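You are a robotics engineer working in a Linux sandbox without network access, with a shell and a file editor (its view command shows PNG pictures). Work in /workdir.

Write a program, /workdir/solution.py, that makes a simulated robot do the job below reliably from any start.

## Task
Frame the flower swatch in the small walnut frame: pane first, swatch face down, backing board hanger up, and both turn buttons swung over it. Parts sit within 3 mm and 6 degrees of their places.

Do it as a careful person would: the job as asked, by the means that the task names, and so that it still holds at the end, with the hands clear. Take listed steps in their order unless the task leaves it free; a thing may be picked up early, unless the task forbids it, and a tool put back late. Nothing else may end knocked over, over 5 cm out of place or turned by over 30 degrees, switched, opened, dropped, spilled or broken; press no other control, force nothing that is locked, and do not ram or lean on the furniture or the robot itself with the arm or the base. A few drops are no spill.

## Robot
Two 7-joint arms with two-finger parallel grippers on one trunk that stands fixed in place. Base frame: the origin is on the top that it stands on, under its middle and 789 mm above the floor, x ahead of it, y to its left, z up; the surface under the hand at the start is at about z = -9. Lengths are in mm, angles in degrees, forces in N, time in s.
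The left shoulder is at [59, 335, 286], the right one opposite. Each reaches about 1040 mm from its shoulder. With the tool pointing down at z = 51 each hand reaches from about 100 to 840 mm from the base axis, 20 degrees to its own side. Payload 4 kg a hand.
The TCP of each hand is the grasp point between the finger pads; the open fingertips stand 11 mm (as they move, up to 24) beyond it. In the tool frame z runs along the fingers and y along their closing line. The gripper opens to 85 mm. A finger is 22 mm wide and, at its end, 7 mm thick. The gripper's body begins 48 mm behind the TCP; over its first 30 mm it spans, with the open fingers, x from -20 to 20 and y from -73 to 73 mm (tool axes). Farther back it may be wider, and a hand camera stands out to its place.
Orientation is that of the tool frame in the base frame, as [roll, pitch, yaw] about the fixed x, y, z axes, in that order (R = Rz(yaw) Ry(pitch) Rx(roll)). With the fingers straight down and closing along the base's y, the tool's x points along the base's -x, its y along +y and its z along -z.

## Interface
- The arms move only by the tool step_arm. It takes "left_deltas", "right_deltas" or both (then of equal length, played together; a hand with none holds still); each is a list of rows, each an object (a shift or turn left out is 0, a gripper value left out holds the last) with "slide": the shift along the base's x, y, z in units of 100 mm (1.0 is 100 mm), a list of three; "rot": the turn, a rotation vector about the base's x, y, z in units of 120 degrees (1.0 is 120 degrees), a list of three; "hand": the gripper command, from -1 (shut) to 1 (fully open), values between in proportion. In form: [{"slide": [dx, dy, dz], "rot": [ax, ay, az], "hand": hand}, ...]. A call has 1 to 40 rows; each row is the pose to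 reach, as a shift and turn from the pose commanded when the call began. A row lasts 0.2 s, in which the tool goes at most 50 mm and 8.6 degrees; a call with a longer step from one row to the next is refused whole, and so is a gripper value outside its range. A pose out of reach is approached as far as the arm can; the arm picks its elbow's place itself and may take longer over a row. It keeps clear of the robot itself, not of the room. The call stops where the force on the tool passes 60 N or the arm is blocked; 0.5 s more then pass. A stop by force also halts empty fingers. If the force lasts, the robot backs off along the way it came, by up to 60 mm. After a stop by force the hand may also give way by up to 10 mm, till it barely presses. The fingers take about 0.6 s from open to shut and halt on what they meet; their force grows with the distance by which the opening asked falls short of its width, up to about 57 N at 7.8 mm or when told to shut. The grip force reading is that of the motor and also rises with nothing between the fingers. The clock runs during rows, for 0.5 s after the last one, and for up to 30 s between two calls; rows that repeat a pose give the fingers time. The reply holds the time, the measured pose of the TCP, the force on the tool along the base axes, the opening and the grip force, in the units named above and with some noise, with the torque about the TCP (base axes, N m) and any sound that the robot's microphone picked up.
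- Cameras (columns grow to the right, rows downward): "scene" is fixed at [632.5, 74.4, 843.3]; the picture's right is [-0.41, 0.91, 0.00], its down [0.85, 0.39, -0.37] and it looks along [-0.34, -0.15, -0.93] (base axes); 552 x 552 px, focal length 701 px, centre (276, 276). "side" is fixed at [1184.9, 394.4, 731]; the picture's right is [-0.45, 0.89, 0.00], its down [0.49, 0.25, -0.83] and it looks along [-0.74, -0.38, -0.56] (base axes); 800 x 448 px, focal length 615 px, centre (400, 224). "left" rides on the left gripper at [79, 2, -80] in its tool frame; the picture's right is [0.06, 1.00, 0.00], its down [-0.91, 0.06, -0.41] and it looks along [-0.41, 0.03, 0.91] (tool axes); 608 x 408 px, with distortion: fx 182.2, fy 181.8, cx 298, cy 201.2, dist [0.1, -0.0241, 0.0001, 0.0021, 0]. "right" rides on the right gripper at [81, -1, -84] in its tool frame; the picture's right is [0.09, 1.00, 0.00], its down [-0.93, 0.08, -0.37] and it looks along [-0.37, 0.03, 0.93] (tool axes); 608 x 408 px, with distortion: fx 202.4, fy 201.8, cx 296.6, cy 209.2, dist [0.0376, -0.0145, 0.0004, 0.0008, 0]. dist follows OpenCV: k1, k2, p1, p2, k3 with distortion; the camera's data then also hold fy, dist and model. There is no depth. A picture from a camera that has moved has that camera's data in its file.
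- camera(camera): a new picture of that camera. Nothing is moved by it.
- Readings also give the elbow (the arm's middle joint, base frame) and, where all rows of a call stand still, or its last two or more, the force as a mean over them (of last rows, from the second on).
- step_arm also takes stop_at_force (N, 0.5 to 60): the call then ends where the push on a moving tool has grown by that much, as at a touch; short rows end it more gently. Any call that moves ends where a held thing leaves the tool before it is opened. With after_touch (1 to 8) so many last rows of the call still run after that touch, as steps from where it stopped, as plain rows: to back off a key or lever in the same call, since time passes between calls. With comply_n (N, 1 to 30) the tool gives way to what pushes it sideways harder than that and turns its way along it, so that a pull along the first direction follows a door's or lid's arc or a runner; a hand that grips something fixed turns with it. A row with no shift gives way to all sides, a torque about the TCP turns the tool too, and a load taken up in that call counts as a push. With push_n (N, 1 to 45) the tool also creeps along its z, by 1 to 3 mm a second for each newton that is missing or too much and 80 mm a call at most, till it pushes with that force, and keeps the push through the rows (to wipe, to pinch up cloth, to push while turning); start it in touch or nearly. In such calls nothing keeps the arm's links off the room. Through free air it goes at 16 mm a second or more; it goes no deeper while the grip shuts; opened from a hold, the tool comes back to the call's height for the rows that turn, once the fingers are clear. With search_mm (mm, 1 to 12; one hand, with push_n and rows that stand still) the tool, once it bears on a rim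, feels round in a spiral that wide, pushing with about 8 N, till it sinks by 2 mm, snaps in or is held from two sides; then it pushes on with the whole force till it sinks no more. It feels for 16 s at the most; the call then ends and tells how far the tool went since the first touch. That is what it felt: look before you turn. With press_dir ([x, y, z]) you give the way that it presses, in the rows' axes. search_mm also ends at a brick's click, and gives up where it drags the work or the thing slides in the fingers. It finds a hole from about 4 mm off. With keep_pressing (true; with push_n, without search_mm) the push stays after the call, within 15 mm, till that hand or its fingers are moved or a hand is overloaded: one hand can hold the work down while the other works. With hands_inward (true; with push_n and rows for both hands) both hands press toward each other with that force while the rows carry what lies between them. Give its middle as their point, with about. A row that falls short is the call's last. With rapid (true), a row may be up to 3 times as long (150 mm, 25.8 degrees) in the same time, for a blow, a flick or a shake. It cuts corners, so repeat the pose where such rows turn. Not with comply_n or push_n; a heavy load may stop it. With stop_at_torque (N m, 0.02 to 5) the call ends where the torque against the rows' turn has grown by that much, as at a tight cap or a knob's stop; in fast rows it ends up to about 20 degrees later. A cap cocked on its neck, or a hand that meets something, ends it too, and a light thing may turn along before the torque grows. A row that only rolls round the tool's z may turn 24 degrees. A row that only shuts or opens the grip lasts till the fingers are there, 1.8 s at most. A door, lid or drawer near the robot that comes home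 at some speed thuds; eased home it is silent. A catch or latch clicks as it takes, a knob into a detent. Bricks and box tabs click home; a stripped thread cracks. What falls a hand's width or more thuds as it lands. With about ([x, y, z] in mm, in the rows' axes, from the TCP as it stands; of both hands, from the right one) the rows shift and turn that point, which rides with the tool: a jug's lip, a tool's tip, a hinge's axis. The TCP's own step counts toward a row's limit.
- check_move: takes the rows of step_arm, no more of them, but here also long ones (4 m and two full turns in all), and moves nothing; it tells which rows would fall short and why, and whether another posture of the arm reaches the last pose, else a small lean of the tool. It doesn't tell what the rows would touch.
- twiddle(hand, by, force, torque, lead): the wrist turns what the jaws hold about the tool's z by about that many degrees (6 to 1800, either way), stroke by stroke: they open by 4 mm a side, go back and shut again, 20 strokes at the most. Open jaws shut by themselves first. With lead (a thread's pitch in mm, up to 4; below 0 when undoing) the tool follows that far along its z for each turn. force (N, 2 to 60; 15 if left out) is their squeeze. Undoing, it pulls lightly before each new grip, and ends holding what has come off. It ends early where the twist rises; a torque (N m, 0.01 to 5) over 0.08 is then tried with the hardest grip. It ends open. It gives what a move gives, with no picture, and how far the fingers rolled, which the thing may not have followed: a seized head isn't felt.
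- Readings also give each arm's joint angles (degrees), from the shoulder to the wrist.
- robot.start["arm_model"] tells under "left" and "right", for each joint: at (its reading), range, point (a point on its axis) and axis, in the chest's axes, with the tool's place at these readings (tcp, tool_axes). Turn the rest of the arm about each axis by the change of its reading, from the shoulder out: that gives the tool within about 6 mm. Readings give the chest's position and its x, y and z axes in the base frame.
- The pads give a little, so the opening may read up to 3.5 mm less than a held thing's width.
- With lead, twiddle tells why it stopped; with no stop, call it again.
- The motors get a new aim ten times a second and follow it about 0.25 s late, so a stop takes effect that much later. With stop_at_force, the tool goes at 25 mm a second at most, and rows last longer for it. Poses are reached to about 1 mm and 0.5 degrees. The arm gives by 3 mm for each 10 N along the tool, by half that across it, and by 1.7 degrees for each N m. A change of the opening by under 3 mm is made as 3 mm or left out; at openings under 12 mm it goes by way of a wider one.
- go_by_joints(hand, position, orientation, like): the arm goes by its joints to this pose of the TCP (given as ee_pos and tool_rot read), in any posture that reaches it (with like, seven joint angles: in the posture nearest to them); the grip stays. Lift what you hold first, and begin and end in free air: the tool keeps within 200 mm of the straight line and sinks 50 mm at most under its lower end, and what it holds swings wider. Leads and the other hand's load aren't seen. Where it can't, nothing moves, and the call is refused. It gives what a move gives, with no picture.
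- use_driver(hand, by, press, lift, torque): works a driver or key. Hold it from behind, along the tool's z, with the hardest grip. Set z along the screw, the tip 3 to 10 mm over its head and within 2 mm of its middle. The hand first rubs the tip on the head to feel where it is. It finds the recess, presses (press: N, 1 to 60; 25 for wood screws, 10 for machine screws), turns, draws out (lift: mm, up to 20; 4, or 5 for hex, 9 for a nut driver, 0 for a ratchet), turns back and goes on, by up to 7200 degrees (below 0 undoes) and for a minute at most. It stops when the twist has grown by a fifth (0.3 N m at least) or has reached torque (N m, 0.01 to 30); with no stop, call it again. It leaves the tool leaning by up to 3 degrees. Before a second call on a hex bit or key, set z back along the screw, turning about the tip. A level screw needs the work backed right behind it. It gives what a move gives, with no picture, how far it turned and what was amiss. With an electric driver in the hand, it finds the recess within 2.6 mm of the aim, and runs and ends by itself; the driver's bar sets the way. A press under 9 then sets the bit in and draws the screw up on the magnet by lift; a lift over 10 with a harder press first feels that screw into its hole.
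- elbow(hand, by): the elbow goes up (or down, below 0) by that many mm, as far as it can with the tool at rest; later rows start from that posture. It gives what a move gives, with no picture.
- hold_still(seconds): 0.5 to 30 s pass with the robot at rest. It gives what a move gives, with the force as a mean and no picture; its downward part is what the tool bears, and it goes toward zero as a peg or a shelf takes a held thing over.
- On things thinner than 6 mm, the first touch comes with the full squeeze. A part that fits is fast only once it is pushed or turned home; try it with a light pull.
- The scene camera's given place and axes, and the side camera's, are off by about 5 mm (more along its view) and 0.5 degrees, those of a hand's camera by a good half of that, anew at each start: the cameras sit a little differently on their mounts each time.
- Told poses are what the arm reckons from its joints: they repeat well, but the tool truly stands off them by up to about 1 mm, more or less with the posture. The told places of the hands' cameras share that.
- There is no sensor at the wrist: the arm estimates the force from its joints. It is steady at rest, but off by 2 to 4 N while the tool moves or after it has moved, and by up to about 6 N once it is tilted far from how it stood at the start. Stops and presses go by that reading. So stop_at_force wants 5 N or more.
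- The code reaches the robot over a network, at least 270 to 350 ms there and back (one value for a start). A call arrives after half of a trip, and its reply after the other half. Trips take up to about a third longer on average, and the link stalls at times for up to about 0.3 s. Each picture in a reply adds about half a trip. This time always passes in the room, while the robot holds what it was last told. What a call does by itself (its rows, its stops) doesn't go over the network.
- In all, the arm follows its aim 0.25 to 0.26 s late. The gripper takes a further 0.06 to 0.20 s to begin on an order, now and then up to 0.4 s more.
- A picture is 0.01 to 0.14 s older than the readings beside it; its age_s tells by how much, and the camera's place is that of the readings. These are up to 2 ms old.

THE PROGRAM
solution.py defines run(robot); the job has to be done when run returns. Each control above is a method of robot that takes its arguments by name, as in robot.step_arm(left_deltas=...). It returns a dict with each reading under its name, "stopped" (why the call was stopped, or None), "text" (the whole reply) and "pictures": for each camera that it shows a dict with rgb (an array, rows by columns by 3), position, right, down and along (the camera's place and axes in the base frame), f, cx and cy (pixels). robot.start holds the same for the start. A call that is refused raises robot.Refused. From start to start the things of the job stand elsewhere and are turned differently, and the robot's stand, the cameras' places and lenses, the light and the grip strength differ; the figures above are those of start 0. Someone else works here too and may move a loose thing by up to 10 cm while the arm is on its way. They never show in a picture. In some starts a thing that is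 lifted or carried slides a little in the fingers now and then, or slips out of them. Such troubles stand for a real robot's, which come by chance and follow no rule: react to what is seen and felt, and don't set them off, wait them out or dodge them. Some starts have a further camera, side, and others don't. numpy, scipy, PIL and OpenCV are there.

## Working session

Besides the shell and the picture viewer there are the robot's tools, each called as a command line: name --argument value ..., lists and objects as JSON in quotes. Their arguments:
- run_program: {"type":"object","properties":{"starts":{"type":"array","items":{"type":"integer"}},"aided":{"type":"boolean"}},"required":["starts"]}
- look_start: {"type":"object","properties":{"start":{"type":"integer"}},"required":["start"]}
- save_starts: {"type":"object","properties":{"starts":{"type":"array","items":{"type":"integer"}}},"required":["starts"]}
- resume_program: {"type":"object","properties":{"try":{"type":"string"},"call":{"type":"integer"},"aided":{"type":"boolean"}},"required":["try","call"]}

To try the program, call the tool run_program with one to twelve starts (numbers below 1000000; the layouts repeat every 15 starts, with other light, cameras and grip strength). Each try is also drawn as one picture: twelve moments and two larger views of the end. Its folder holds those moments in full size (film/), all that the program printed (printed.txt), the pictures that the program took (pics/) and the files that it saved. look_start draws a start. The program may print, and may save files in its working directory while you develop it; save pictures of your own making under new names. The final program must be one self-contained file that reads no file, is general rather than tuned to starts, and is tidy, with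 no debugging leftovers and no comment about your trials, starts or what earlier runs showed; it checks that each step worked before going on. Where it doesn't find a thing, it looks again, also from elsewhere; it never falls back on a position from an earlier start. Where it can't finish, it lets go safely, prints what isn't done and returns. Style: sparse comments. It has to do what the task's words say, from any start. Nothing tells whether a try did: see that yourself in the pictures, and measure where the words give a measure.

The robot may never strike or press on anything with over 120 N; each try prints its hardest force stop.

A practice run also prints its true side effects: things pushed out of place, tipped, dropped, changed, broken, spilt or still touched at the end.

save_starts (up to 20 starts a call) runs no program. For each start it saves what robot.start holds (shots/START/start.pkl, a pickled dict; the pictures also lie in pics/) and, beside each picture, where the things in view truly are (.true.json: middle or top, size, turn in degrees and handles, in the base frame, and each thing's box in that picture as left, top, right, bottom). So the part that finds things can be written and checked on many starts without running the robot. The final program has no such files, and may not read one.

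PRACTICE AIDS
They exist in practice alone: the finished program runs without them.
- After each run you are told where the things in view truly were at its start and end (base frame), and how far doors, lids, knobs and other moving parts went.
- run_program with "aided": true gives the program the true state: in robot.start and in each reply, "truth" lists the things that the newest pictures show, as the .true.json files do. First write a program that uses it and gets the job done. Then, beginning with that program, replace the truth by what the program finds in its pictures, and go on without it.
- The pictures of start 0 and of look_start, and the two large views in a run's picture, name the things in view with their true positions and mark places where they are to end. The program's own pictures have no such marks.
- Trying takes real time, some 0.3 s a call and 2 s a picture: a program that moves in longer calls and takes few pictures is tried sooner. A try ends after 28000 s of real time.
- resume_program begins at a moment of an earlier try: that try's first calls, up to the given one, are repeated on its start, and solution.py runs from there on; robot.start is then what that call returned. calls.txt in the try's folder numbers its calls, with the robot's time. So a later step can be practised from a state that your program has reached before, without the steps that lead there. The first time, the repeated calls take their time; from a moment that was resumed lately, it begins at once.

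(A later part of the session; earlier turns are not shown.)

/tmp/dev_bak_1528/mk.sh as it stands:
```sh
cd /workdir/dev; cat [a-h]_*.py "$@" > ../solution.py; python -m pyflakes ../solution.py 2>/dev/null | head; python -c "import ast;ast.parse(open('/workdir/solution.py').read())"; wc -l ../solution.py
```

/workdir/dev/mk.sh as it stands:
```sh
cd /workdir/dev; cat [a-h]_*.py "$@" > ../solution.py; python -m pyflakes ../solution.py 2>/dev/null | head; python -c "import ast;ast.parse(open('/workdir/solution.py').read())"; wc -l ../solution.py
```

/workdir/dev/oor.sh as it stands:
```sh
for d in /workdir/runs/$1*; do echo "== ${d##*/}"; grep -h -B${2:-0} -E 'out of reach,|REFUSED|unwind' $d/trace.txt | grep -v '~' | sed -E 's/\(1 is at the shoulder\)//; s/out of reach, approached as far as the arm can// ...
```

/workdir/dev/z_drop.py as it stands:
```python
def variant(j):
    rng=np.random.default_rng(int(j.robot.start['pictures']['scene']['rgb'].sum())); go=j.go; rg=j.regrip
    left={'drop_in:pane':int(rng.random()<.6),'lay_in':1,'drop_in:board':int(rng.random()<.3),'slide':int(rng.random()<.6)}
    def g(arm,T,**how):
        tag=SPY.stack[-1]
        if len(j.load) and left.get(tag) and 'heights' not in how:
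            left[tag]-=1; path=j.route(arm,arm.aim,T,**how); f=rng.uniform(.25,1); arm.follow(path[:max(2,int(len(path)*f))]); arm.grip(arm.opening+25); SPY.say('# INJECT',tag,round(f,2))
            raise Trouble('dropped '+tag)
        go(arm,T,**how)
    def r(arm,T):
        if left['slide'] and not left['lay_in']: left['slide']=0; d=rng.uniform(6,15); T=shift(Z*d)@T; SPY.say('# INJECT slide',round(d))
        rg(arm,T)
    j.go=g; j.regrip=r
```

run_program --starts '[194,164,209,224,174,178]' --aided true

```text
start 194: the program ran to its end; ended at 666 s after 303 calls; force stops 0; side effects: none; picture: runs/032_start194/film.png
truly, at the start (base frame, mm): small walnut frame middle [205.0, -288.0, 0.0], turned -18.0 degrees; acrylic pane middle [362.0, -455.0, 9.0], turned 104.0 degrees; flower swatch middle [172.0, -457.0, 10.0], turned 92.0 degrees; backing board middle [234.0, -207.0, 14.0], turned 27.0 degrees; glue bottle middle [406.0, -299.0, 80.0], turned 126.0 degrees; pen pot middle [431.0, -66.0, 42.0], turned 136.0 degrees; ribbed rest middle [266.0, -453.0, 1.0], turned 2.0 degrees; sponge middle [404.0, 142.0, 9.0]; right turn button middle [255.0, -294.0, 10.0], turned to 0.0 degrees (shut 90.0, open 0.0); teal dotted cotton middle [294.0, -104.0, -7.0], its own corners [[156.0, -241.0, -7.0], [426.0, -242.0, -7.0], [429.0, 29.0, -7.0], [159.0, 31.0, -7.0]], 100% lying open; small canvas middle [250.0, -67.0, 1.0], turned -1.0 degrees; left turn button middle [154.0, -282.0, 10.0], turned to 0.0 degrees (shut 90.0, open 0.0)
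truly, at the end (base frame, mm): small walnut frame middle [237.0, -277.0, 0.0], turned -12.0 degrees; acrylic pane middle [237.0, -277.0, -2.0], turned -13.0 degrees; flower swatch middle [237.0, -277.0, 0.0], turned 168.0 degrees; backing board middle [237.0, -277.0, 8.0], turned -12.0 degrees; sponge middle [404.0, 142.0, 9.0]; ribbed rest middle [264.0, -454.0, 1.0], turned 2.0 degrees
truly, parts that move: right turn button turns from 90 (shut) to 0 (open) degrees: 0 at the start, 0 to 90.2 on the way, 89.9 at the end; left turn button turns from 90 (shut) to 0 (open) degrees: 0 at the start, 0 to 88.6 on the way, 88.6 at the end
The swatch is framed.

start 164: the program ran to its end; ended at 691 s after 305 calls; force stops 0; side effects: none; picture: runs/032_start164/film.png
truly, at the start (base frame, mm): small walnut frame middle [205.0, -288.0, 0.0], turned -18.0 degrees; acrylic pane middle [362.0, -455.0, 9.0], turned 104.0 degrees; flower swatch middle [172.0, -457.0, 10.0], turned 92.0 degrees; backing board middle [234.0, -207.0, 14.0], turned 27.0 degrees; pen pot middle [431.0, -66.0, 42.0], turned 136.0 degrees; teal dotted cotton middle [294.0, -104.0, -7.0], its own corners [[155.0, -241.0, -7.0], [426.0, -242.0, -7.0], [429.0, 29.0, -7.0], [159.0, 31.0, -7.0]], 100% lying open; glue bottle middle [406.0, -299.0, 80.0], turned 126.0 degrees; small canvas middle [250.0, -67.0, 1.0], turned -1.0 degrees; sponge middle [404.0, 142.0, 9.0]; ribbed rest middle [266.0, -453.0, 1.0], turned 2.0 degrees; right turn button middle [255.0, -294.0, 10.0], turned to 0.0 degrees (shut 90.0, open 0.0); left turn button middle [154.0, -282.0, 10.0], turned to 0.0 degrees (shut 90.0, open 0.0)
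truly, at the end (base frame, mm): small walnut frame middle [236.0, -282.0, 0.0], turned -10.0 degrees; acrylic pane middle [236.0, -282.0, -2.0], turned -8.0 degrees; flower swatch middle [236.0, -282.0, 0.0], turned 171.0 degrees; backing board middle [236.0, -282.0, 8.0], turned -9.0 degrees; sponge middle [404.0, 142.0, 9.0]; ribbed rest middle [264.0, -454.0, 1.0], turned 2.0 degrees
truly, parts that move: right turn button turns from 90 (shut) to 0 (open) degrees: 0 at the start, 0 to 89.5 on the way, 89.5 at the end; left turn button turns from 90 (shut) to 0 (open) degrees: 0 at the start, 0 to 89.4 on the way, 89.4 at the end
The swatch is framed.

start 209: the program ran to its end; ended at 727 s after 344 calls; force stops 0; side effects: none; picture: runs/032_start209/film.png
truly, at the start (base frame, mm): small walnut frame middle [204.0, -288.0, 0.0], turned -18.0 degrees; acrylic pane middle [362.0, -455.0, 9.0], turned 104.0 degrees; flower swatch middle [172.0, -457.0, 10.0], turned 92.0 degrees; backing board middle [234.0, -207.0, 14.0], turned 27.0 degrees; pen pot middle [431.0, -66.0, 42.0], turned 136.0 degrees; teal dotted cotton middle [294.0, -104.0, -7.0], its own corners [[155.0, -241.0, -7.0], [426.0, -242.0, -7.0], [429.0, 29.0, -7.0], [159.0, 31.0, -7.0]], 100% lying open; small canvas middle [250.0, -67.0, 1.0], turned -1.0 degrees; sponge middle [404.0, 142.0, 9.0]; glue bottle middle [406.0, -299.0, 80.0], turned 126.0 degrees; ribbed rest middle [266.0, -453.0, 1.0], turned 2.0 degrees; right turn button middle [255.0, -294.0, 10.0], turned to 0.0 degrees (shut 90.0, open 0.0)
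truly, at the end (base frame, mm): small walnut frame middle [231.0, -286.0, 0.0], turned -11.0 degrees; acrylic pane middle [231.0, -286.0, -2.0], turned -11.0 degrees; flower swatch middle [231.0, -286.0, 0.0], turned 169.0 degrees; backing board middle [231.0, -286.0, 8.0], turned -11.0 degrees; sponge middle [404.0, 142.0, 9.0]; ribbed rest middle [262.0, -454.0, 1.0], turned 2.0 degrees
truly, parts that move: right turn button turns from 90 (shut) to 0 (open) degrees: 0 at the start, 0 to 89.5 on the way, 89.5 at the end; left turn button turns from 90 (shut) to 0 (open) degrees: 0 at the start, 0 to 85.9 on the way, 85.9 at the end
The swatch is framed.

start 224: the program ran to its end; ended at 1105 s after 518 calls; force stops 0; side effects: none; picture: runs/032_start224/film.png
truly, at the start (base frame, mm): small walnut frame middle [204.0, -288.0, 0.0], turned -18.0 degrees; acrylic pane middle [362.0, -455.0, 9.0], turned 104.0 degrees; flower swatch middle [172.0, -457.0, 10.0], turned 92.0 degrees; backing board middle [234.0, -207.0, 14.0], turned 27.0 degrees; pen pot middle [431.0, -66.0, 42.0], turned 136.0 degrees; teal dotted cotton middle [294.0, -104.0, -7.0], its own corners [[155.0, -241.0, -7.0], [426.0, -242.0, -7.0], [429.0, 29.0, -7.0], [159.0, 31.0, -7.0]], 100% lying open; small canvas middle [250.0, -67.0, 1.0], turned -1.0 degrees; sponge middle [404.0, 142.0, 9.0]; glue bottle middle [406.0, -299.0, 80.0], turned 126.0 degrees; ribbed rest middle [266.0, -453.0, 1.0], turned 2.0 degrees; right turn button middle [255.0, -294.0, 10.0], turned to 0.0 degrees (shut 90.0, open 0.0); left turn button middle [154.0, -282.0, 10.0], turned to 0.0 degrees (shut 90.0, open 0.0)
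truly, at the end (base frame, mm): small walnut frame middle [239.0, -287.0, -1.0], turned -6.0 degrees; acrylic pane middle [238.0, -286.0, -2.0], turned -6.0 degrees; flower swatch middle [238.0, -286.0, 0.0], turned -6.0 degrees; backing board middle [238.0, -286.0, 8.0], turned -6.0 degrees; sponge middle [404.0, 142.0, 9.0]; ribbed rest middle [255.0, -454.0, 1.0], turned 2.0 degrees
truly, parts that move: right turn button turns from 90 (shut) to 0 (open) degrees: 0 at the start, 0 to 89.4 on the way, 89.4 at the end; left turn button turns from 90 (shut) to 0 (open) degrees: 0 at the start, 0 to 88.4 on the way, 88.4 at the end; staple gun lever turns from 0 (shut) to 27 (open) degrees: -0 at the start, -0 to -0 on the way, -0 at the end
Trying again: a pose was out of reach
Trying again: stopped in row 7 (right hand): the held thing left the tool; the commanded pose is now the measu
Trying again: a pose was out of reach
Trying again: the board is no longer where it was
The swatch is framed.

start 174: the program ran to its end; ended at 487 s after 216 calls; force stops 0; side effects: none; picture: runs/032_start174/film.png
truly, at the start (base frame, mm): small walnut frame middle [250.0, -216.0, 1.0], turned 10.0 degrees; acrylic pane middle [459.0, -295.0, 12.0], turned -67.0 degrees; flower swatch middle [284.0, -325.0, 12.0], turned 100.0 degrees; backing board middle [199.0, -377.0, 1.0], turned -96.0 degrees; glue bottle middle [439.0, -120.0, 82.0], turned 114.0 degrees; small canvas middle [277.0, 17.0, 3.0], turned 14.0 degrees; teal dotted cotton middle [277.0, 17.0, -6.0], its own corners [[177.0, -149.0, -6.0], [440.0, -84.0, -6.0], [376.0, 180.0, -6.0], [114.0, 114.0, -5.0]], 100% lying open; right turn button middle [302.0, -196.0, 13.0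], turned to 0.0 degrees (shut 90.0, open 0.0); left turn button middle [198.0, -235.0, 13.0], turned to 0.0 degrees (shut 90.0, open 0.0); ribbed rest middle [373.0, -309.0, 2.0], turned 10.0 degrees; sponge middle [305.0, 234.0, 10.0]
truly, at the end (base frame, mm): small walnut frame middle [252.0, -213.0, 1.0], turned 11.0 degrees; acrylic pane middle [252.0, -213.0, -1.0], turned 11.0 degrees; flower swatch middle [252.0, -212.0, 2.0], turned -169.0 degrees; backing board middle [252.0, -214.0, 11.0], turned -169.0 degrees; sponge middle [305.0, 234.0, 10.0]
truly, parts that move: right turn button turns from 90 (shut) to 0 (open) degrees: 0 at the start, 0 to 89.3 on the way, 89.2 at the end; left turn button turns from 90 (shut) to 0 (open) degrees: 0 at the start, 0 to 89 on the way, 89 at the end
The swatch is framed.

start 178: the program ran to its end; ended at 486 s after 224 calls; force stops 0; side effects: none; picture: runs/032_start178/film.png
truly, at the start (base frame, mm): small walnut frame middle [308.0, -204.0, 5.0], turned -22.0 degrees; acrylic pane middle [362.0, -340.0, 15.0], turned -111.0 degrees; flower swatch middle [189.0, -321.0, 15.0], turned 84.0 degrees; backing board middle [312.0, -285.0, 20.0], turned -38.0 degrees; right turn button middle [357.0, -213.0, 15.0], turned to 0.0 degrees (shut 90.0, open 0.0); small canvas middle [283.0, 20.0, 6.0], turned 6.0 degrees; teal dotted cotton middle [284.0, 20.0, -1.0], its own corners [[161.0, -130.0, -1.0], [430.0, -103.0, -1.0], [405.0, 167.0, -1.0], [136.0, 140.0, -1.0]], 100% lying open; left turn button middle [258.0, -194.0, 15.0], turned to 0.0 degrees (shut 90.0, open 0.0); ribbed rest middle [276.0, -331.0, 6.0], turned -6.0 degrees; sponge middle [392.0, 222.0, 15.0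]
truly, at the end (base frame, mm): small walnut frame middle [309.0, -199.0, 5.0], turned -20.0 degrees; acrylic pane middle [309.0, -199.0, 3.0], turned -19.0 degrees; flower swatch middle [309.0, -200.0, 5.0], turned -20.0 degrees; backing board middle [310.0, -200.0, 13.0], turned -19.0 degrees; sponge middle [392.0, 222.0, 15.0]; ribbed rest middle [273.0, -330.0, 6.0], turned -6.0 degrees; small canvas middle [283.0, 20.0, 6.0], turned 6.0 degrees; right turn button middle [347.0, -213.0, 15.0], turned to 88.8 degrees (shut 90.0, open 0.0)
truly, parts that move: right turn button turns from 90 (shut) to 0 (open) degrees: 0 at the start, 0 to 88.8 on the way, 88.8 at the end; left turn button turns from 90 (shut) to 0 (open) degrees: 0 at the start, 0 to 88.5 on the way, 88.5 at the end
The swatch is framed.
```

```bash
cd /workdir/dev && sh oor.sh 032 0 6; grep -E '~ (board|frame)|!!!!|# [0-9]+ (take|swing|set_down|drop_in|right_b|scoop_up|lay_in)' ../runs/032_start224/trace.txt | cut -c1-120 | head -70; sh mk.sh y_spy.py z_drop.py
```

```text
== 032_start164
# unwind right [65.2, -11.8, 147.7, 99.5, 6.7, 70.7, 56.0] [-82.8, 10.9, 2.7, 98.5, -0.5, 70.8, 60.9]
== 032_start174
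== 032_start178
== 032_start194
== 032_start209
# unwind right [55.9, -12.8, 136.4, 100.0, 9.4, 70.7, 53.0] [-82.8, 10.4, 3.1, 99.0, -0.6, 70.2, 61.1]
--
   find:frame l 9 t 529.9 [179.8, -273.6, 93.1]  o 85.3 0.0 [ 79  52   1  64  -1  64 -20] left hand : (row 7: the arm would meet the robot's body; short by 8.0 mm and 0.0 degrees)
--
   find:frame l 9 t 581.5 [180.1, -274.1, 93.2]  o 85.3 0.1 [ 79  52   1  64  -1  64 -20] left hand : (row 7: the arm would meet the robot's body; short by 8.0 mm and 0.0 degrees)
--
== 032_start224
   drop_in:pane r 4 t 262.3 [242.0, -287.4, 49.5]  o 50.4 19.3 [ 145 -100   61  145   62  108   54] right hand : (row 3: joint 4 at its end ; short by 3.0 mm and 4.0 degrees)
--
# unwind right [56.8, -12.6, 138.0, 99.9, 8.8, 70.7, 53.8] [-81.6, 10.5, 4.9, 98.8, -1.1, 70.6, 61.7]
--
   find:frame l 9 t 752.1 [180.8, -275.1, 92.5]  o 84.8 0.0 [ 97  58  44  64 -38  72   0] left hand : (row 6: the arm would meet the robot's body; short by 4.0 mm and 0.0 degrees)
--
      ~ board [234.0, -208.0, 14.0] 26.0 2 [6.0, 22.0]
      ~ board [234.0, -207.0, 26.0] 26.0 2 [18.0, 34.0]
# 15 take:board cost0.0 lean0 floorFalse w11.2 o11.2 sq8.0 [0.  0.  5.5]
      ~ board [60.0, -188.0, 19.0] 26.0 2 [12.0, 27.0]
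      ~ board [59.0, -189.0, -1.0] 26.0 0 [-7.0, 6.0]
# 16 set_down:board
      ~ frame [204.0, -290.0, 0.0] -16.0 0 [-7.0, 6.0]
      ~ frame [231.0, -285.0, 0.0] -11.0 0 [-7.0, 6.0]
# 27 take:pane cost2.2 lean12 floorFalse w50.6 o50.4 sq6.0 [ 6.   0.  -4.2]
# !!!! 28 Trying again: a pose was out of reach
# 33 take:pane cost2.5 lean12 floorFalse w50.5 o50.4 sq6.0 [ 8.   0.  -4.2]
# 35 drop_in:pane
# 60 scoop_up:swatch 35 -1 6.0 -0.0 15 right
# !!!! 60 Trying again: stopped in row 7 (right hand): the held thing left the tool; the commanded pose is now the measu
# 68 scoop_up:swatch 35 1 6.5 -0.0 15 right
      ~ frame [230.0, -287.0, -1.0] -12.0 0 [-7.0, 6.0]
      ~ frame [230.0, -287.0, 0.0] -12.0 0 [-7.0, 6.0]
# 69 lay_in
      ~ frame [229.0, -288.0, -1.0] -10.0 0 [-7.0, 6.0]
      ~ frame [238.0, -287.0, 0.0] -9.0 0 [-7.0, 6.0]
      ~ frame [238.0, -287.0, -1.0] -9.0 0 [-7.0, 6.0]
# !!!! 76 Trying again: a pose was out of reach
      ~ board [-16.0, -223.0, -1.0] 26.0 0 [-7.0, 6.0]
# !!!! 81 Trying again: the board is no longer where it was
      ~ board [-17.0, -223.0, -1.0] 26.0 0 [-7.0, 6.0]
      ~ board [-17.0, -223.0, 11.0] 26.0 0 [5.0, 18.0]
# 88 take:board cost5.5 lean28 floorFalse w26.0 o26.0 sq8.0 [ 0.   0.  10.7]
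      ~ board [238.0, -287.0, 40.0] -9.0 2 [32.0, 47.0]
      ~ board [237.0, -287.0, 40.0] -9.0 2 [32.0, 47.0]
      ~ board [237.0, -290.0, 35.0] -8.0 1 [28.0, 42.0]
      ~ board [237.0, -290.0, 13.0] -8.0 1 [6.0, 20.0]
      ~ board [237.0, -290.0, 10.0] -8.0 5 [1.0, 19.0]
      ~ board [238.0, -291.0, 10.0] -8.0 5 [2.0, 19.0]
# 90 drop_in:board
      ~ frame [238.0, -287.0, 0.0] -9.0 1 [-7.0, 7.0]
      ~ board [237.0, -291.0, 23.0] -8.0 5 [14.0, 31.0]
# 93 take:board cost0.0 lean0 floorFalse w11.1 o11.2 sq8.0 [0.  0.  5.5]
      ~ board [237.0, -291.0, 22.0] -8.0 5 [14.0, 31.0]
      ~ board [267.0, -292.0, 41.0] -9.0 1 [34.0, 48.0]
      ~ board [239.0, -288.0, 37.0] -9.0 1 [29.0, 44.0]
      ~ board [238.0, -287.0, 13.0] -9.0 1 [6.0, 21.0]
      ~ board [239.0, -288.0, 14.0] -9.0 1 [6.0, 21.0]
      ~ board [238.0, -287.0, 14.0] -9.0 1 [7.0, 21.0]
      ~ board [239.0, -288.0, 14.0] -9.0 1 [7.0, 21.0]
      ~ board [238.0, -287.0, 15.0] -9.0 1 [8.0, 22.0]
      ~ board [238.0, -287.0, 15.0] -9.0 1 [7.0, 22.0]
      ~ board [238.0, -287.0, 15.0] -9.0 1 [8.0, 23.0]
      ~ board [238.0, -287.0, 14.0] -9.0 1 [7.0, 21.0]
      ~ board [237.0, -287.0, 15.0] -9.0 1 [8.0, 23.0]
      ~ board [237.0, -288.0, 15.0] -9.0 1 [8.0, 23.0]
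      ~ board [238.0, -287.0, 14.0] -9.0 1 [7.0, 21.0]
      ~ board [238.0, -288.0, 14.0] -9.0 2 [6.0, 22.0]
      ~ board [238.0, -287.0, 14.0] -9.0 1 [7.0, 21.0]
      ~ board [238.0, -288.0, 14.0] -9.0 2 [6.0, 22.0]
      ~ board [237.0, -287.0, 13.0] -9.0 1 [6.0, 21.0]
      ~ board [238.0, -287.0, 14.0] -9.0 1 [6.0, 21.0]
      ~ frame [238.0, -287.0, -1.0] -9.0 0 [-7.0, 6.0]
      ~ board [238.0, -288.0, 8.0] -9.0 0 [1.0, 15.0]
# 97 drop_in:board
      ~ frame [239.0, -287.0, 0.0] -9.0 0 [-7.0, 6.0]
      ~ board [239.0, -287.0, 8.0] -7.0 0 [1.0, 15.0]
      ~ frame [239.0, -287.0, -1.0] -8.0 0 [-7.0, 6.0]
      ~ frame [238.0, -286.0, -1.0] -7.0 0 [-7.0, 6.0]
      ~ board [239.0, -286.0, 8.0] -6.0 0 [1.0, 15.0]
      ~ frame [238.0, -286.0, 0.0] -7.0 0 [-7.0, 6.0]
# 100 swing_button (0, 90) [3. 6.] [2.3, 88.4]
      ~ frame [240.0, -287.0, -1.0] -6.0 0 [-7.0, 6.0]
      ~ frame [240.0, -287.0, 0.0] -6.0 0 [-7.0, 6.0]
      ~ frame [239.0, -287.0, -1.0] -6.0 0 [-7.0, 6.0]
      ~ board [238.0, -286.0, 8.0] -6.0 0 [1.0, 15.0]
1703 ../solution.py
```

run_program --starts '[139,141,143,146,151,152,153,155,160,165]' --aided true

```text
start 139: the program ran to its end; ended at 2550 s after 1309 calls; force stops 0; side effects: none; picture: runs/033_start139/film.png
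truly, at the start (base frame, mm): small walnut frame middle [357.0, -182.0, 3.0], turned 18.0 degrees; acrylic pane middle [378.0, -309.0, 15.0], turned 103.0 degrees; flower swatch middle [213.0, -302.0, 15.0], turned 88.0 degrees; backing board middle [378.0, -226.0, 18.0], turned 85.0 degrees; right turn button middle [401.0, -157.0, 14.0], turned to 0.0 degrees (shut 90.0, open 0.0); left turn button middle [312.0, -206.0, 14.0], turned to 0.0 degrees (shut 90.0, open 0.0); small canvas middle [262.0, 22.0, 5.0], turned 14.0 degrees; teal dotted cotton middle [263.0, 23.0, -3.0], its own corners [[162.0, -143.0, -3.0], [425.0, -80.0, -3.0], [363.0, 185.0, -3.0], [100.0, 121.0, -3.0]], 100% lying open; ribbed rest middle [297.0, -305.0, 5.0], turned -2.0 degrees
truly, at the end (base frame, mm): small walnut frame middle [357.0, -221.0, 3.0], turned 18.0 degrees; acrylic pane middle [357.0, -221.0, 1.0], turned 18.0 degrees; flower swatch middle [358.0, -221.0, 4.0], turned -162.0 degrees; backing board middle [357.0, -220.0, 12.0], turned 18.0 degrees; sponge middle [342.0, 243.0, 13.0]; ribbed rest middle [287.0, -330.0, 5.0], turned -10.0 degrees; left turn button middle [318.0, -234.0, 14.0], turned to 89.6 degrees (shut 90.0, open 0.0)
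truly, parts that move: right turn button turns from 90 (shut) to 0 (open) degrees: 0 at the start, 0 to 89.7 on the way, 89.7 at the end; left turn button turns from 90 (shut) to 0 (open) degrees: 0 at the start, 0 to 89.6 on the way, 89.6 at the end; staple gun lever turns from 0 (shut) to 27 (open) degrees: -0 at the start, -0 to -0 on the way, -0 at the end; staple magazine slides from 0 (shut) to 89 (open) mm: 0 at the start, 0 to 0 on the way, 0 at the end
Trying again: stopped in row 10 (left hand): the held thing left the tool; the commanded pose is now the measu
Trying again: stopped in row 5 (left hand): the held thing left the tool; the commanded pose is now the measur
Trying again: dropped drop_in:pane
Trying again: stopped in row 34 (left hand): the held thing left the tool; the commanded pose is now the measu
Trying again: the fingers did not close on the pane
Trying again: the fingers did not close on the pane
Trying again: the fingers did not close on the pane
Trying again: the fingers did not close on the pane
Trying again: the fingers did not close on the pane
Trying again: stopped in row 3 (left hand): the held thing left the tool; the commanded pose is now the measur
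Trying again: dropped lay_in
Trying again: the swatch was not found
Trying again: the swatch was not found
Trying again: a pose was out of reach
Trying again: the swatch was not found
Trying again: the swatch was not found
Trying again: the swatch was not found
Trying again: the swatch was not found
Trying again: the swatch was not found
Trying again: the swatch was not found
Trying again: stopped in row 10 (right hand): the held thing left the tool; the commanded pose is now the meas
Trying again: the swatch is not between the fingers
Trying again: the swatch is not between the fingers
Trying again: the swatch is not between the fingers
Trying again: stopped in row 5 (left hand): the held thing left the tool; the commanded pose is now the measur
The swatch is framed.

start 141: the program ran to its end; ended at 1780 s after 726 calls; force stops 0; side effects: none; picture: runs/033_start141/film.png
truly, at the start (base frame, mm): small walnut frame middle [373.0, -105.0, 5.0], turned 29.0 degrees; acrylic pane middle [457.0, -243.0, 17.0], turned 102.0 degrees; flower swatch middle [272.0, -273.0, 17.0], turned 100.0 degrees; backing board middle [200.0, -326.0, 6.0], turned 106.0 degrees; right turn button middle [416.0, -67.0, 18.0], turned to 0.0 degrees (shut 90.0, open 0.0); left turn button middle [329.0, -142.0, 18.0], turned to 0.0 degrees (shut 90.0, open 0.0); small canvas middle [245.0, 78.0, 7.0], turned 19.0 degrees; teal dotted cotton middle [246.0, 79.0, -1.0], its own corners [[159.0, -95.0, -1.0], [415.0, -10.0, -1.0], [331.0, 248.0, -1.0], [75.0, 163.0, -1.0]], 100% lying open; ribbed rest middle [362.0, -257.0, 7.0], turned 10.0 degrees
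truly, at the end (base frame, mm): small walnut frame middle [373.0, -105.0, 5.0], turned 29.0 degrees; acrylic pane middle [372.0, -104.0, 4.0], turned -151.0 degrees; flower swatch middle [372.0, -148.0, 41.0], turned 62.0 degrees; backing board middle [200.0, -326.0, 6.0], turned 106.0 degrees; sponge middle [278.0, 386.0, 15.0]; small canvas middle [245.0, 78.0, 7.0], turned 19.0 degrees; ribbed rest middle [362.0, -257.0, 7.0], turned 10.0 degrees; teal dotted cotton middle [246.0, 79.0, -1.0], its own corners [[159.0, -95.0, -1.0], [415.0, -10.0, -1.0], [331.0, 248.0, -1.0], [75.0, 163.0, -1.0]], 100% lying open
truly, parts that move: right turn button turns from 90 (shut) to 0 (open) degrees: 0 at the start, 0 to 0 on the way, 0 at the end; left turn button turns from 90 (shut) to 0 (open) degrees: 0 at the start, 0 to 0 on the way, 0 at the end
Trying again: dropped lay_in
Trying again: the swatch was not found
Trying again: the swatch was not found
Trying again: the swatch was not found
Trying again: the swatch was not found
Trying again: the swatch was not found
Trying again: the swatch was not found
Trying again: the swatch was not found
Trying again: the swatch was not found
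Trying again: the swatch was not found
Trying again: the swatch was not found
Trying again: the swatch was not found
Trying again: the swatch was not found
Trying again: the swatch was not found
Trying again: the swatch was not found
Trying again: the swatch was not found
Trying again: the swatch was not found
Trying again: the swatch was not found
Trying again: the swatch was not found
Trying again: the swatch was not found
Not done: seating the swatch, seating the board, swinging both buttons over the board

start 143: the program ran to its end; ended at 560 s after 285 calls; force stops 0; side effects: none; picture: runs/033_start143/film.png
truly, at the start (base frame, mm): small walnut frame middle [365.0, 25.0, 6.0], turned 36.0 degrees; acrylic pane middle [561.0, -2.0, 18.0], turned -58.0 degrees; flower swatch middle [416.0, -90.0, 18.0], turned 122.0 degrees; backing board middle [295.0, 14.0, 19.0], turned -92.0 degrees; right turn button middle [402.0, 64.0, 17.0], turned to 0.0 degrees (shut 90.0, open 0.0); left turn button middle [329.0, -14.0, 17.0], turned to 0.0 degrees (shut 90.0, open 0.0); pen pot middle [280.0, -212.0, 48.0], turned 171.0 degrees; small canvas middle [246.0, 189.0, 8.0], turned 42.0 degrees; teal dotted cotton middle [246.0, 190.0, 0.0], its own corners [[236.0, -4.0, 0.0], [437.0, 178.0, 0.0], [256.0, 380.0, 0.0], [56.0, 199.0, 0.0]], 100% lying open; ribbed rest middle [486.0, -46.0, 8.0], turned 32.0 degrees
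truly, at the end (base frame, mm): small walnut frame middle [367.0, 25.0, 6.0], turned 37.0 degrees; acrylic pane middle [367.0, 25.0, 4.0], turned -143.0 degrees; flower swatch middle [366.0, 24.0, 7.0], turned -142.0 degrees; backing board middle [367.0, 26.0, 15.0], turned -143.0 degrees; pen pot middle [280.0, -212.0, 48.0], turned 171.0 degrees; sponge middle [144.0, 429.0, 15.0]; ribbed rest middle [487.0, -46.0, 8.0], turned 32.0 degrees; small canvas middle [246.0, 189.0, 8.0], turned 42.0 degrees; teal dotted cotton middle [246.0, 190.0, 0.0], its own corners [[236.0, -4.0, 0.0], [437.0, 178.0, 0.0], [256.0, 380.0, 0.0], [56.0, 199.0, 0.0]], 100% lying open; left turn button middle [333.0, -1.0, 17.0], turned to 88.8 degrees (shut 90.0, open 0.0)
truly, parts that move: right turn button turns from 90 (shut) to 0 (open) degrees: 0 at the start, 0 to 90 on the way, 90 at the end; left turn button turns from 90 (shut) to 0 (open) degrees: 0 at the start, 0 to 88.8 on the way, 88.8 at the end
Trying again: dropped lay_in
The swatch is framed.

start 146: the program ran to its end; ended at 848 s after 412 calls; force stops 0; side effects: none; picture: runs/033_start146/film.png
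truly, at the start (base frame, mm): small walnut frame middle [389.0, 51.0, 5.0], turned 53.0 degrees; acrylic pane middle [503.0, -55.0, 17.0], turned -57.0 degrees; flower swatch middle [361.0, -154.0, 17.0], turned 126.0 degrees; backing board middle [407.0, 19.0, 18.0], turned -104.0 degrees; right turn button middle [411.0, 97.0, 16.0], turned to 0.0 degrees (shut 90.0, open 0.0); ribbed rest middle [430.0, -103.0, 7.0], turned 36.0 degrees; left turn button middle [367.0, 5.0, 16.0], turned to 0.0 degrees (shut 90.0, open 0.0); pen pot middle [229.0, -254.0, 48.0], turned -73.0 degrees; small canvas middle [229.0, 187.0, 8.0], turned 40.0 degrees; teal dotted cotton middle [229.0, 187.0, -1.0], its own corners [[211.0, -6.0, -1.0], [420.0, 166.0, -1.0], [249.0, 377.0, -1.0], [40.0, 205.0, 0.0]], 100% lying open
truly, at the end (base frame, mm): small walnut frame middle [395.0, 51.0, 5.0], turned 55.0 degrees; acrylic pane middle [396.0, 51.0, 4.0], turned 56.0 degrees; flower swatch middle [396.0, 51.0, 6.0], turned 55.0 degrees; backing board middle [396.0, 51.0, 14.0], turned -125.0 degrees; right turn button middle [419.0, 84.0, 16.0], turned to 89.0 degrees (shut 90.0, open 0.0); pen pot middle [229.0, -254.0, 48.0], turned -73.0 degrees; small canvas middle [229.0, 187.0, 8.0], turned 40.0 degrees; teal dotted cotton middle [229.0, 187.0, -1.0], its own corners [[211.0, -6.0, -1.0], [420.0, 166.0, -1.0], [249.0, 377.0, -1.0], [40.0, 205.0, 0.0]], 100% lying open; sponge middle [171.0, 467.0, 15.0]; left turn button middle [372.0, 17.0, 16.0], turned to 89.0 degrees (shut 90.0, open 0.0)
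truly, parts that move: right turn button turns from 90 (shut) to 0 (open) degrees: 0 at the start, 0 to 89 on the way, 89 at the end; left turn button turns from 90 (shut) to 0 (open) degrees: 0 at the start, 0 to 89 on the way, 89 at the end
Trying again: dropped drop_in:pane
Trying again: the pane is no longer where it was
Trying again: the frame is no longer in sight
Trying again: dropped lay_in
Trying again: the swatch is not between the fingers
Trying again: dropped drop_in:board
The swatch is framed.

start 151: the program ran to its end; ended at 712 s after 349 calls; force stops 0; side effects: none; picture: runs/033_start151/film.png
truly, at the start (base frame, mm): small walnut frame middle [399.0, -21.0, 1.0], turned -127.0 degrees; acrylic pane middle [553.0, -7.0, 11.0], turned -25.0 degrees; flower swatch middle [456.0, -144.0, 12.0], turned 146.0 degrees; backing board middle [345.0, 71.0, 2.0], turned 46.0 degrees; ribbed rest middle [502.0, -76.0, 2.0], turned 56.0 degrees; pen pot middle [285.0, -262.0, 44.0], turned -125.0 degrees; right turn button middle [375.0, -70.0, 13.0], turned to 0.0 degrees (shut 90.0, open 0.0); left turn button middle [423.0, 28.0, 13.0], turned to 0.0 degrees (shut 90.0, open 0.0); small canvas middle [259.0, 178.0, 3.0], turned 52.0 degrees; teal dotted cotton middle [259.0, 179.0, -5.0], its own corners [[283.0, -14.0, -5.0], [449.0, 199.0, -5.0], [237.0, 368.0, -5.0], [70.0, 155.0, -5.0]], 100% lying open
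truly, at the end (base frame, mm): small walnut frame middle [394.0, -17.0, 1.0], turned -126.0 degrees; acrylic pane middle [393.0, -17.0, 0.0], turned -126.0 degrees; flower swatch middle [394.0, -17.0, 2.0], turned -127.0 degrees; backing board middle [394.0, -16.0, 11.0], turned 53.0 degrees; pen pot middle [285.0, -262.0, 44.0], turned -125.0 degrees; small canvas middle [259.0, 178.0, 3.0], turned 52.0 degrees; teal dotted cotton middle [259.0, 179.0, -5.0], its own corners [[283.0, -14.0, -5.0], [449.0, 199.0, -5.0], [237.0, 368.0, -5.0], [70.0, 155.0, -5.0]], 100% lying open; ribbed rest middle [505.0, -74.0, 2.0], turned 56.0 degrees; right turn button middle [368.0, -52.0, 13.0], turned to 88.9 degrees (shut 90.0, open 0.0); left turn button middle [420.0, 18.0, 13.0], turned to 92.3 degrees (shut 90.0, open 0.0); sponge middle [130.0, 443.0, 11.0]
truly, parts that move: right turn button turns from 90 (shut) to 0 (open) degrees: 0 at the start, 0 to 89 on the way, 88.9 at the end; left turn button turns from 90 (shut) to 0 (open) degrees: 0 at the start, 0 to 92.3 on the way, 92.3 at the end
Trying again: dropped lay_in
Trying again: the swatch is not between the fingers
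Trying again: dropped drop_in:board
The swatch is framed.

start 152: the program ran to its end; ended at 594 s after 277 calls; force stops 0; side effects: none; picture: runs/033_start152/film.png
truly, at the start (base frame, mm): small walnut frame middle [385.0, -15.0, 7.0], turned 39.0 degrees; acrylic pane middle [494.0, -95.0, 18.0], turned -48.0 degrees; flower swatch middle [341.0, -183.0, 19.0], turned 120.0 degrees; backing board middle [358.0, -21.0, 22.0], turned -19.0 degrees; right turn button middle [421.0, 27.0, 19.0], turned to 0.0 degrees (shut 90.0, open 0.0); ribbed rest middle [419.0, -137.0, 9.0], turned 30.0 degrees; left turn button middle [350.0, -57.0, 19.0], turned to 0.0 degrees (shut 90.0, open 0.0); small canvas middle [202.0, 159.0, 8.0], turned 34.0 degrees; teal dotted cotton middle [203.0, 160.0, 0.0], its own corners [[165.0, -31.0, 0.0], [390.0, 120.0, 0.0], [240.0, 346.0, 0.0], [15.0, 195.0, 1.0]], 100% lying open
truly, at the end (base frame, mm): small walnut frame middle [393.0, -16.0, 7.0], turned 34.0 degrees; acrylic pane middle [394.0, -17.0, 5.0], turned -146.0 degrees; flower swatch middle [393.0, -15.0, 12.0], turned 36.0 degrees; backing board middle [253.0, -92.0, 7.0], turned -18.0 degrees; sponge middle [196.0, 437.0, 16.0]; small canvas middle [202.0, 159.0, 8.0], turned 34.0 degrees; teal dotted cotton middle [203.0, 160.0, 0.0], its own corners [[165.0, -31.0, 0.0], [390.0, 120.0, 0.0], [240.0, 346.0, 0.0], [15.0, 195.0, 1.0]], 100% lying open; right turn button middle [433.0, 23.0, 19.0], turned to 0.0 degrees (shut 90.0, open 0.0); ribbed rest middle [422.0, -135.0, 9.0], turned 30.0 degrees
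truly, parts that move: right turn button turns from 90 (shut) to 0 (open) degrees: 0 at the start, 0 to 0 on the way, 0 at the end; left turn button turns from 90 (shut) to 0 (open) degrees: 0 at the start, 0 to 0 on the way, 0 at the end
Trying again: dropped drop_in:pane
Trying again: dropped lay_in
Trying again: the swatch is not between the fingers
Trying again: the swatch lies where it can be neither gripped nor slid
Trying again: the swatch lies where it can be neither gripped nor slid
Trying again: the swatch lies where it can be neither gripped nor slid
Trying again: the swatch lies where it can be neither gripped nor slid
Trying again: the swatch lies where it can be neither gripped nor slid
Trying again: the swatch lies where it can be neither gripped nor slid
Not done: seating the swatch, seating the board, swinging both buttons over the board

start 153: the program ran to its end; ended at 583 s after 276 calls; force stops 0; side effects: none; picture: runs/033_start153/film.png
truly, at the start (base frame, mm): small walnut frame middle [286.0, -50.0, 5.0], turned 63.0 degrees; acrylic pane middle [530.0, -30.0, 14.0], turned 127.0 degrees; flower swatch middle [377.0, -141.0, 15.0], turned 127.0 degrees; backing board middle [492.0, 17.0, 16.0], turned 37.0 degrees; right turn button middle [301.0, 4.0, 17.0], turned to 0.0 degrees (shut 90.0, open 0.0); ribbed rest middle [452.0, -84.0, 6.0], turned 37.0 degrees; pen pot middle [231.0, -287.0, 47.0], turned -75.0 degrees; small canvas middle [215.0, 177.0, 6.0], turned 46.0 degrees; teal dotted cotton middle [215.0, 178.0, -2.0], its own corners [[218.0, -16.0, -2.0], [406.0, 178.0, -2.0], [212.0, 368.0, -2.0], [24.0, 174.0, -1.0]], 100% lying open; left turn button middle [271.0, -103.0, 17.0], turned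 to 0.0 degrees (shut 90.0, open 0.0)
truly, at the end (base frame, mm): small walnut frame middle [284.0, -50.0, 5.0], turned 62.0 degrees; acrylic pane middle [284.0, -51.0, 3.0], turned 63.0 degrees; flower swatch middle [284.0, -49.0, 6.0], turned 62.0 degrees; backing board middle [284.0, -50.0, 14.0], turned 62.0 degrees; pen pot middle [231.0, -287.0, 47.0], turned -75.0 degrees; small canvas middle [215.0, 177.0, 6.0], turned 46.0 degrees; teal dotted cotton middle [215.0, 178.0, -2.0], its own corners [[218.0, -16.0, -2.0], [406.0, 178.0, -2.0], [212.0, 368.0, -2.0], [24.0, 174.0, -1.0]], 100% lying open; sponge middle [125.0, 438.0, 14.0]
truly, parts that move: right turn button turns from 90 (shut) to 0 (open) degrees: 0 at the start, 0 to 90.7 on the way, 90.7 at the end; left turn button turns from 90 (shut) to 0 (open) degrees: 0 at the start, 0 to 89.7 on the way, 89.7 at the end
Trying again: dropped lay_in
Trying again: dropped drop_in:board
The swatch is framed.

start 155: the program ran to its end; ended at 697 s after 331 calls; force stops 0; side effects: none; picture: runs/033_start155/film.png
truly, at the start (base frame, mm): small walnut frame middle [359.0, -95.0, 6.0], turned 39.0 degrees; acrylic pane middle [496.0, -143.0, 15.0], turned 132.0 degrees; flower swatch middle [346.0, -237.0, 15.0], turned 122.0 degrees; backing board middle [420.0, -222.0, 22.0], turned -150.0 degrees; right turn button middle [394.0, -52.0, 18.0], turned to 0.0 degrees (shut 90.0, open 0.0); small canvas middle [255.0, 106.0, 8.0], turned 37.0 degrees; teal dotted cotton middle [255.0, 107.0, -1.0], its own corners [[228.0, -85.0, -1.0], [444.0, 77.0, -1.0], [282.0, 295.0, -1.0], [66.0, 133.0, 0.0]], 100% lying open; left turn button middle [323.0, -137.0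, 18.0], turned to 0.0 degrees (shut 90.0, open 0.0); ribbed rest middle [424.0, -189.0, 6.0], turned 32.0 degrees; pen pot middle [248.0, -332.0, 48.0], turned 59.0 degrees
truly, at the end (base frame, mm): small walnut frame middle [359.0, -93.0, 6.0], turned 40.0 degrees; acrylic pane middle [359.0, -92.0, 4.0], turned -140.0 degrees; flower swatch middle [359.0, -92.0, 7.0], turned -140.0 degrees; backing board middle [359.0, -92.0, 15.0], turned -140.0 degrees; pen pot middle [248.0, -332.0, 48.0], turned 59.0 degrees; sponge middle [179.0, 376.0, 15.0]; ribbed rest middle [424.0, -189.0, 6.0], turned 32.0 degrees; small canvas middle [255.0, 106.0, 8.0], turned 37.0 degrees; teal dotted cotton middle [255.0, 107.0, -1.0], its own corners [[228.0, -85.0, -1.0], [444.0, 77.0, -1.0], [282.0, 295.0, -1.0], [66.0, 133.0, 0.0]], 100% lying open; left turn button middle [326.0, -121.0, 18.0], turned to 88.9 degrees (shut 90.0, open 0.0)
truly, parts that move: right turn button turns from 90 (shut) to 0 (open) degrees: 0 at the start, 0 to 89.5 on the way, 89.4 at the end; left turn button turns from 90 (shut) to 0 (open) degrees: 0 at the start, 0 to 89 on the way, 88.9 at the end
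Trying again: dropped drop_in:pane
Trying again: dropped lay_in
Trying again: dropped drop_in:board
The swatch is framed.

start 160: the program ran to its end; ended at 1113 s after 565 calls; force stops 0; side effects: none; picture: runs/033_start160/film.png
truly, at the start (base frame, mm): small walnut frame middle [341.0, -26.0, 5.0], turned 33.0 degrees; acrylic pane middle [466.0, -104.0, 15.0], turned 118.0 degrees; flower swatch middle [308.0, -184.0, 15.0], turned 117.0 degrees; backing board middle [431.0, -151.0, 22.0], turned 47.0 degrees; right turn button middle [382.0, 13.0, 17.0], turned to 0.0 degrees (shut 90.0, open 0.0); left turn button middle [301.0, -65.0, 17.0], turned to 0.0 degrees (shut 90.0, open 0.0); ribbed rest middle [386.0, -144.0, 6.0], turned 27.0 degrees; small canvas middle [189.0, 157.0, 6.0], turned 35.0 degrees; teal dotted cotton middle [189.0, 157.0, -1.0], its own corners [[154.0, -34.0, -1.0], [377.0, 120.0, -1.0], [225.0, 344.0, -1.0], [2.0, 191.0, -1.0]], 100% lying open
truly, at the end (base frame, mm): small walnut frame middle [368.0, -5.0, 5.0], turned 41.0 degrees; acrylic pane middle [368.0, -5.0, 4.0], turned 42.0 degrees; flower swatch middle [369.0, -4.0, 6.0], turned 41.0 degrees; backing board middle [369.0, -5.0, 15.0], turned 41.0 degrees; small canvas middle [189.0, 157.0, 6.0], turned 35.0 degrees; right turn button middle [401.0, 25.0, 17.0], turned to 87.5 degrees (shut 90.0, open 0.0); teal dotted cotton middle [189.0, 157.0, -1.0], its own corners [[154.0, -34.0, -1.0], [377.0, 120.0, -1.0], [225.0, 344.0, -1.0], [2.0, 191.0, -1.0]], 100% lying open; sponge middle [127.0, 440.0, 15.0]; ribbed rest middle [387.0, -143.0, 6.0], turned 27.0 degrees
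truly, parts that move: right turn button turns from 90 (shut) to 0 (open) degrees: 0 at the start, 0 to 87.5 on the way, 87.5 at the end; left turn button turns from 90 (shut) to 0 (open) degrees: 0 at the start, 0 to 89.8 on the way, 89.8 at the end
Trying again: dropped drop_in:pane
Trying again: stopped in row 9 (left hand): the held thing left the tool; the commanded pose is now the measur
Trying again: the fingers did not close on the pane
Trying again: the frame is no longer in sight
Trying again: dropped lay_in
Trying again: the swatch does not sit in the hand as it was taken
The swatch is framed.

start 165: the program ran to its end; ended at 960 s after 453 calls; force stops 0; side effects: none; picture: runs/033_start165/film.png
truly, at the start (base frame, mm): small walnut frame middle [413.0, 30.0, -2.0], turned -134.0 degrees; acrylic pane middle [581.0, -33.0, 7.0], turned -33.0 degrees; flower swatch middle [440.0, -157.0, 8.0], turned 131.0 degrees; backing board middle [582.0, -38.0, 15.0], turned 75.0 degrees; left turn button middle [443.0, 75.0, 9.0], turned to 0.0 degrees (shut 90.0, open 0.0); right turn button middle [384.0, -14.0, 9.0], turned to 0.0 degrees (shut 90.0, open 0.0); ribbed rest middle [508.0, -98.0, -1.0], turned 41.0 degrees; pen pot middle [278.0, -240.0, 40.0], turned 163.0 degrees; small canvas middle [277.0, 166.0, 0.0], turned 48.0 degrees; teal dotted cotton middle [277.0, 167.0, -9.0], its own corners [[287.0, -27.0, -9.0], [469.0, 173.0, -9.0], [269.0, 357.0, -9.0], [87.0, 157.0, -8.0]], 100% lying open
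truly, at the end (base frame, mm): small walnut frame middle [408.0, 28.0, -2.0], turned -130.0 degrees; acrylic pane middle [409.0, 28.0, -4.0], turned 49.0 degrees; flower swatch middle [409.0, 28.0, -2.0], turned 50.0 degrees; backing board middle [409.0, 28.0, 7.0], turned 50.0 degrees; pen pot middle [278.0, -240.0, 40.0], turned 163.0 degrees; small canvas middle [277.0, 166.0, 0.0], turned 48.0 degrees; teal dotted cotton middle [277.0, 167.0, -9.0], its own corners [[287.0, -27.0, -9.0], [469.0, 173.0, -9.0], [269.0, 357.0, -9.0], [87.0, 157.0, -8.0]], 100% lying open; sponge middle [188.0, 390.0, 7.0]; left turn button middle [436.0, 60.0, 9.0], turned to 88.6 degrees (shut 90.0, open 0.0); right turn button middle [381.0, -5.0, 9.0], turned to 88.4 degrees (shut 90.0, open 0.0)
truly, parts that move: left turn button turns from 90 (shut) to 0 (open) degrees: 0 at the start, 0 to 88.6 on the way, 88.6 at the end; right turn button turns from 90 (shut) to 0 (open) degrees: 0 at the start, 0 to 88.4 on the way, 88.4 at the end
Trying again: dropped drop_in:pane
Trying again: dropped lay_in
Trying again: the swatch is not between the fingers
Trying again: the swatch is not between the fingers
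Trying again: the board is no longer where it was
Trying again: dropped drop_in:board
The swatch is framed.
```

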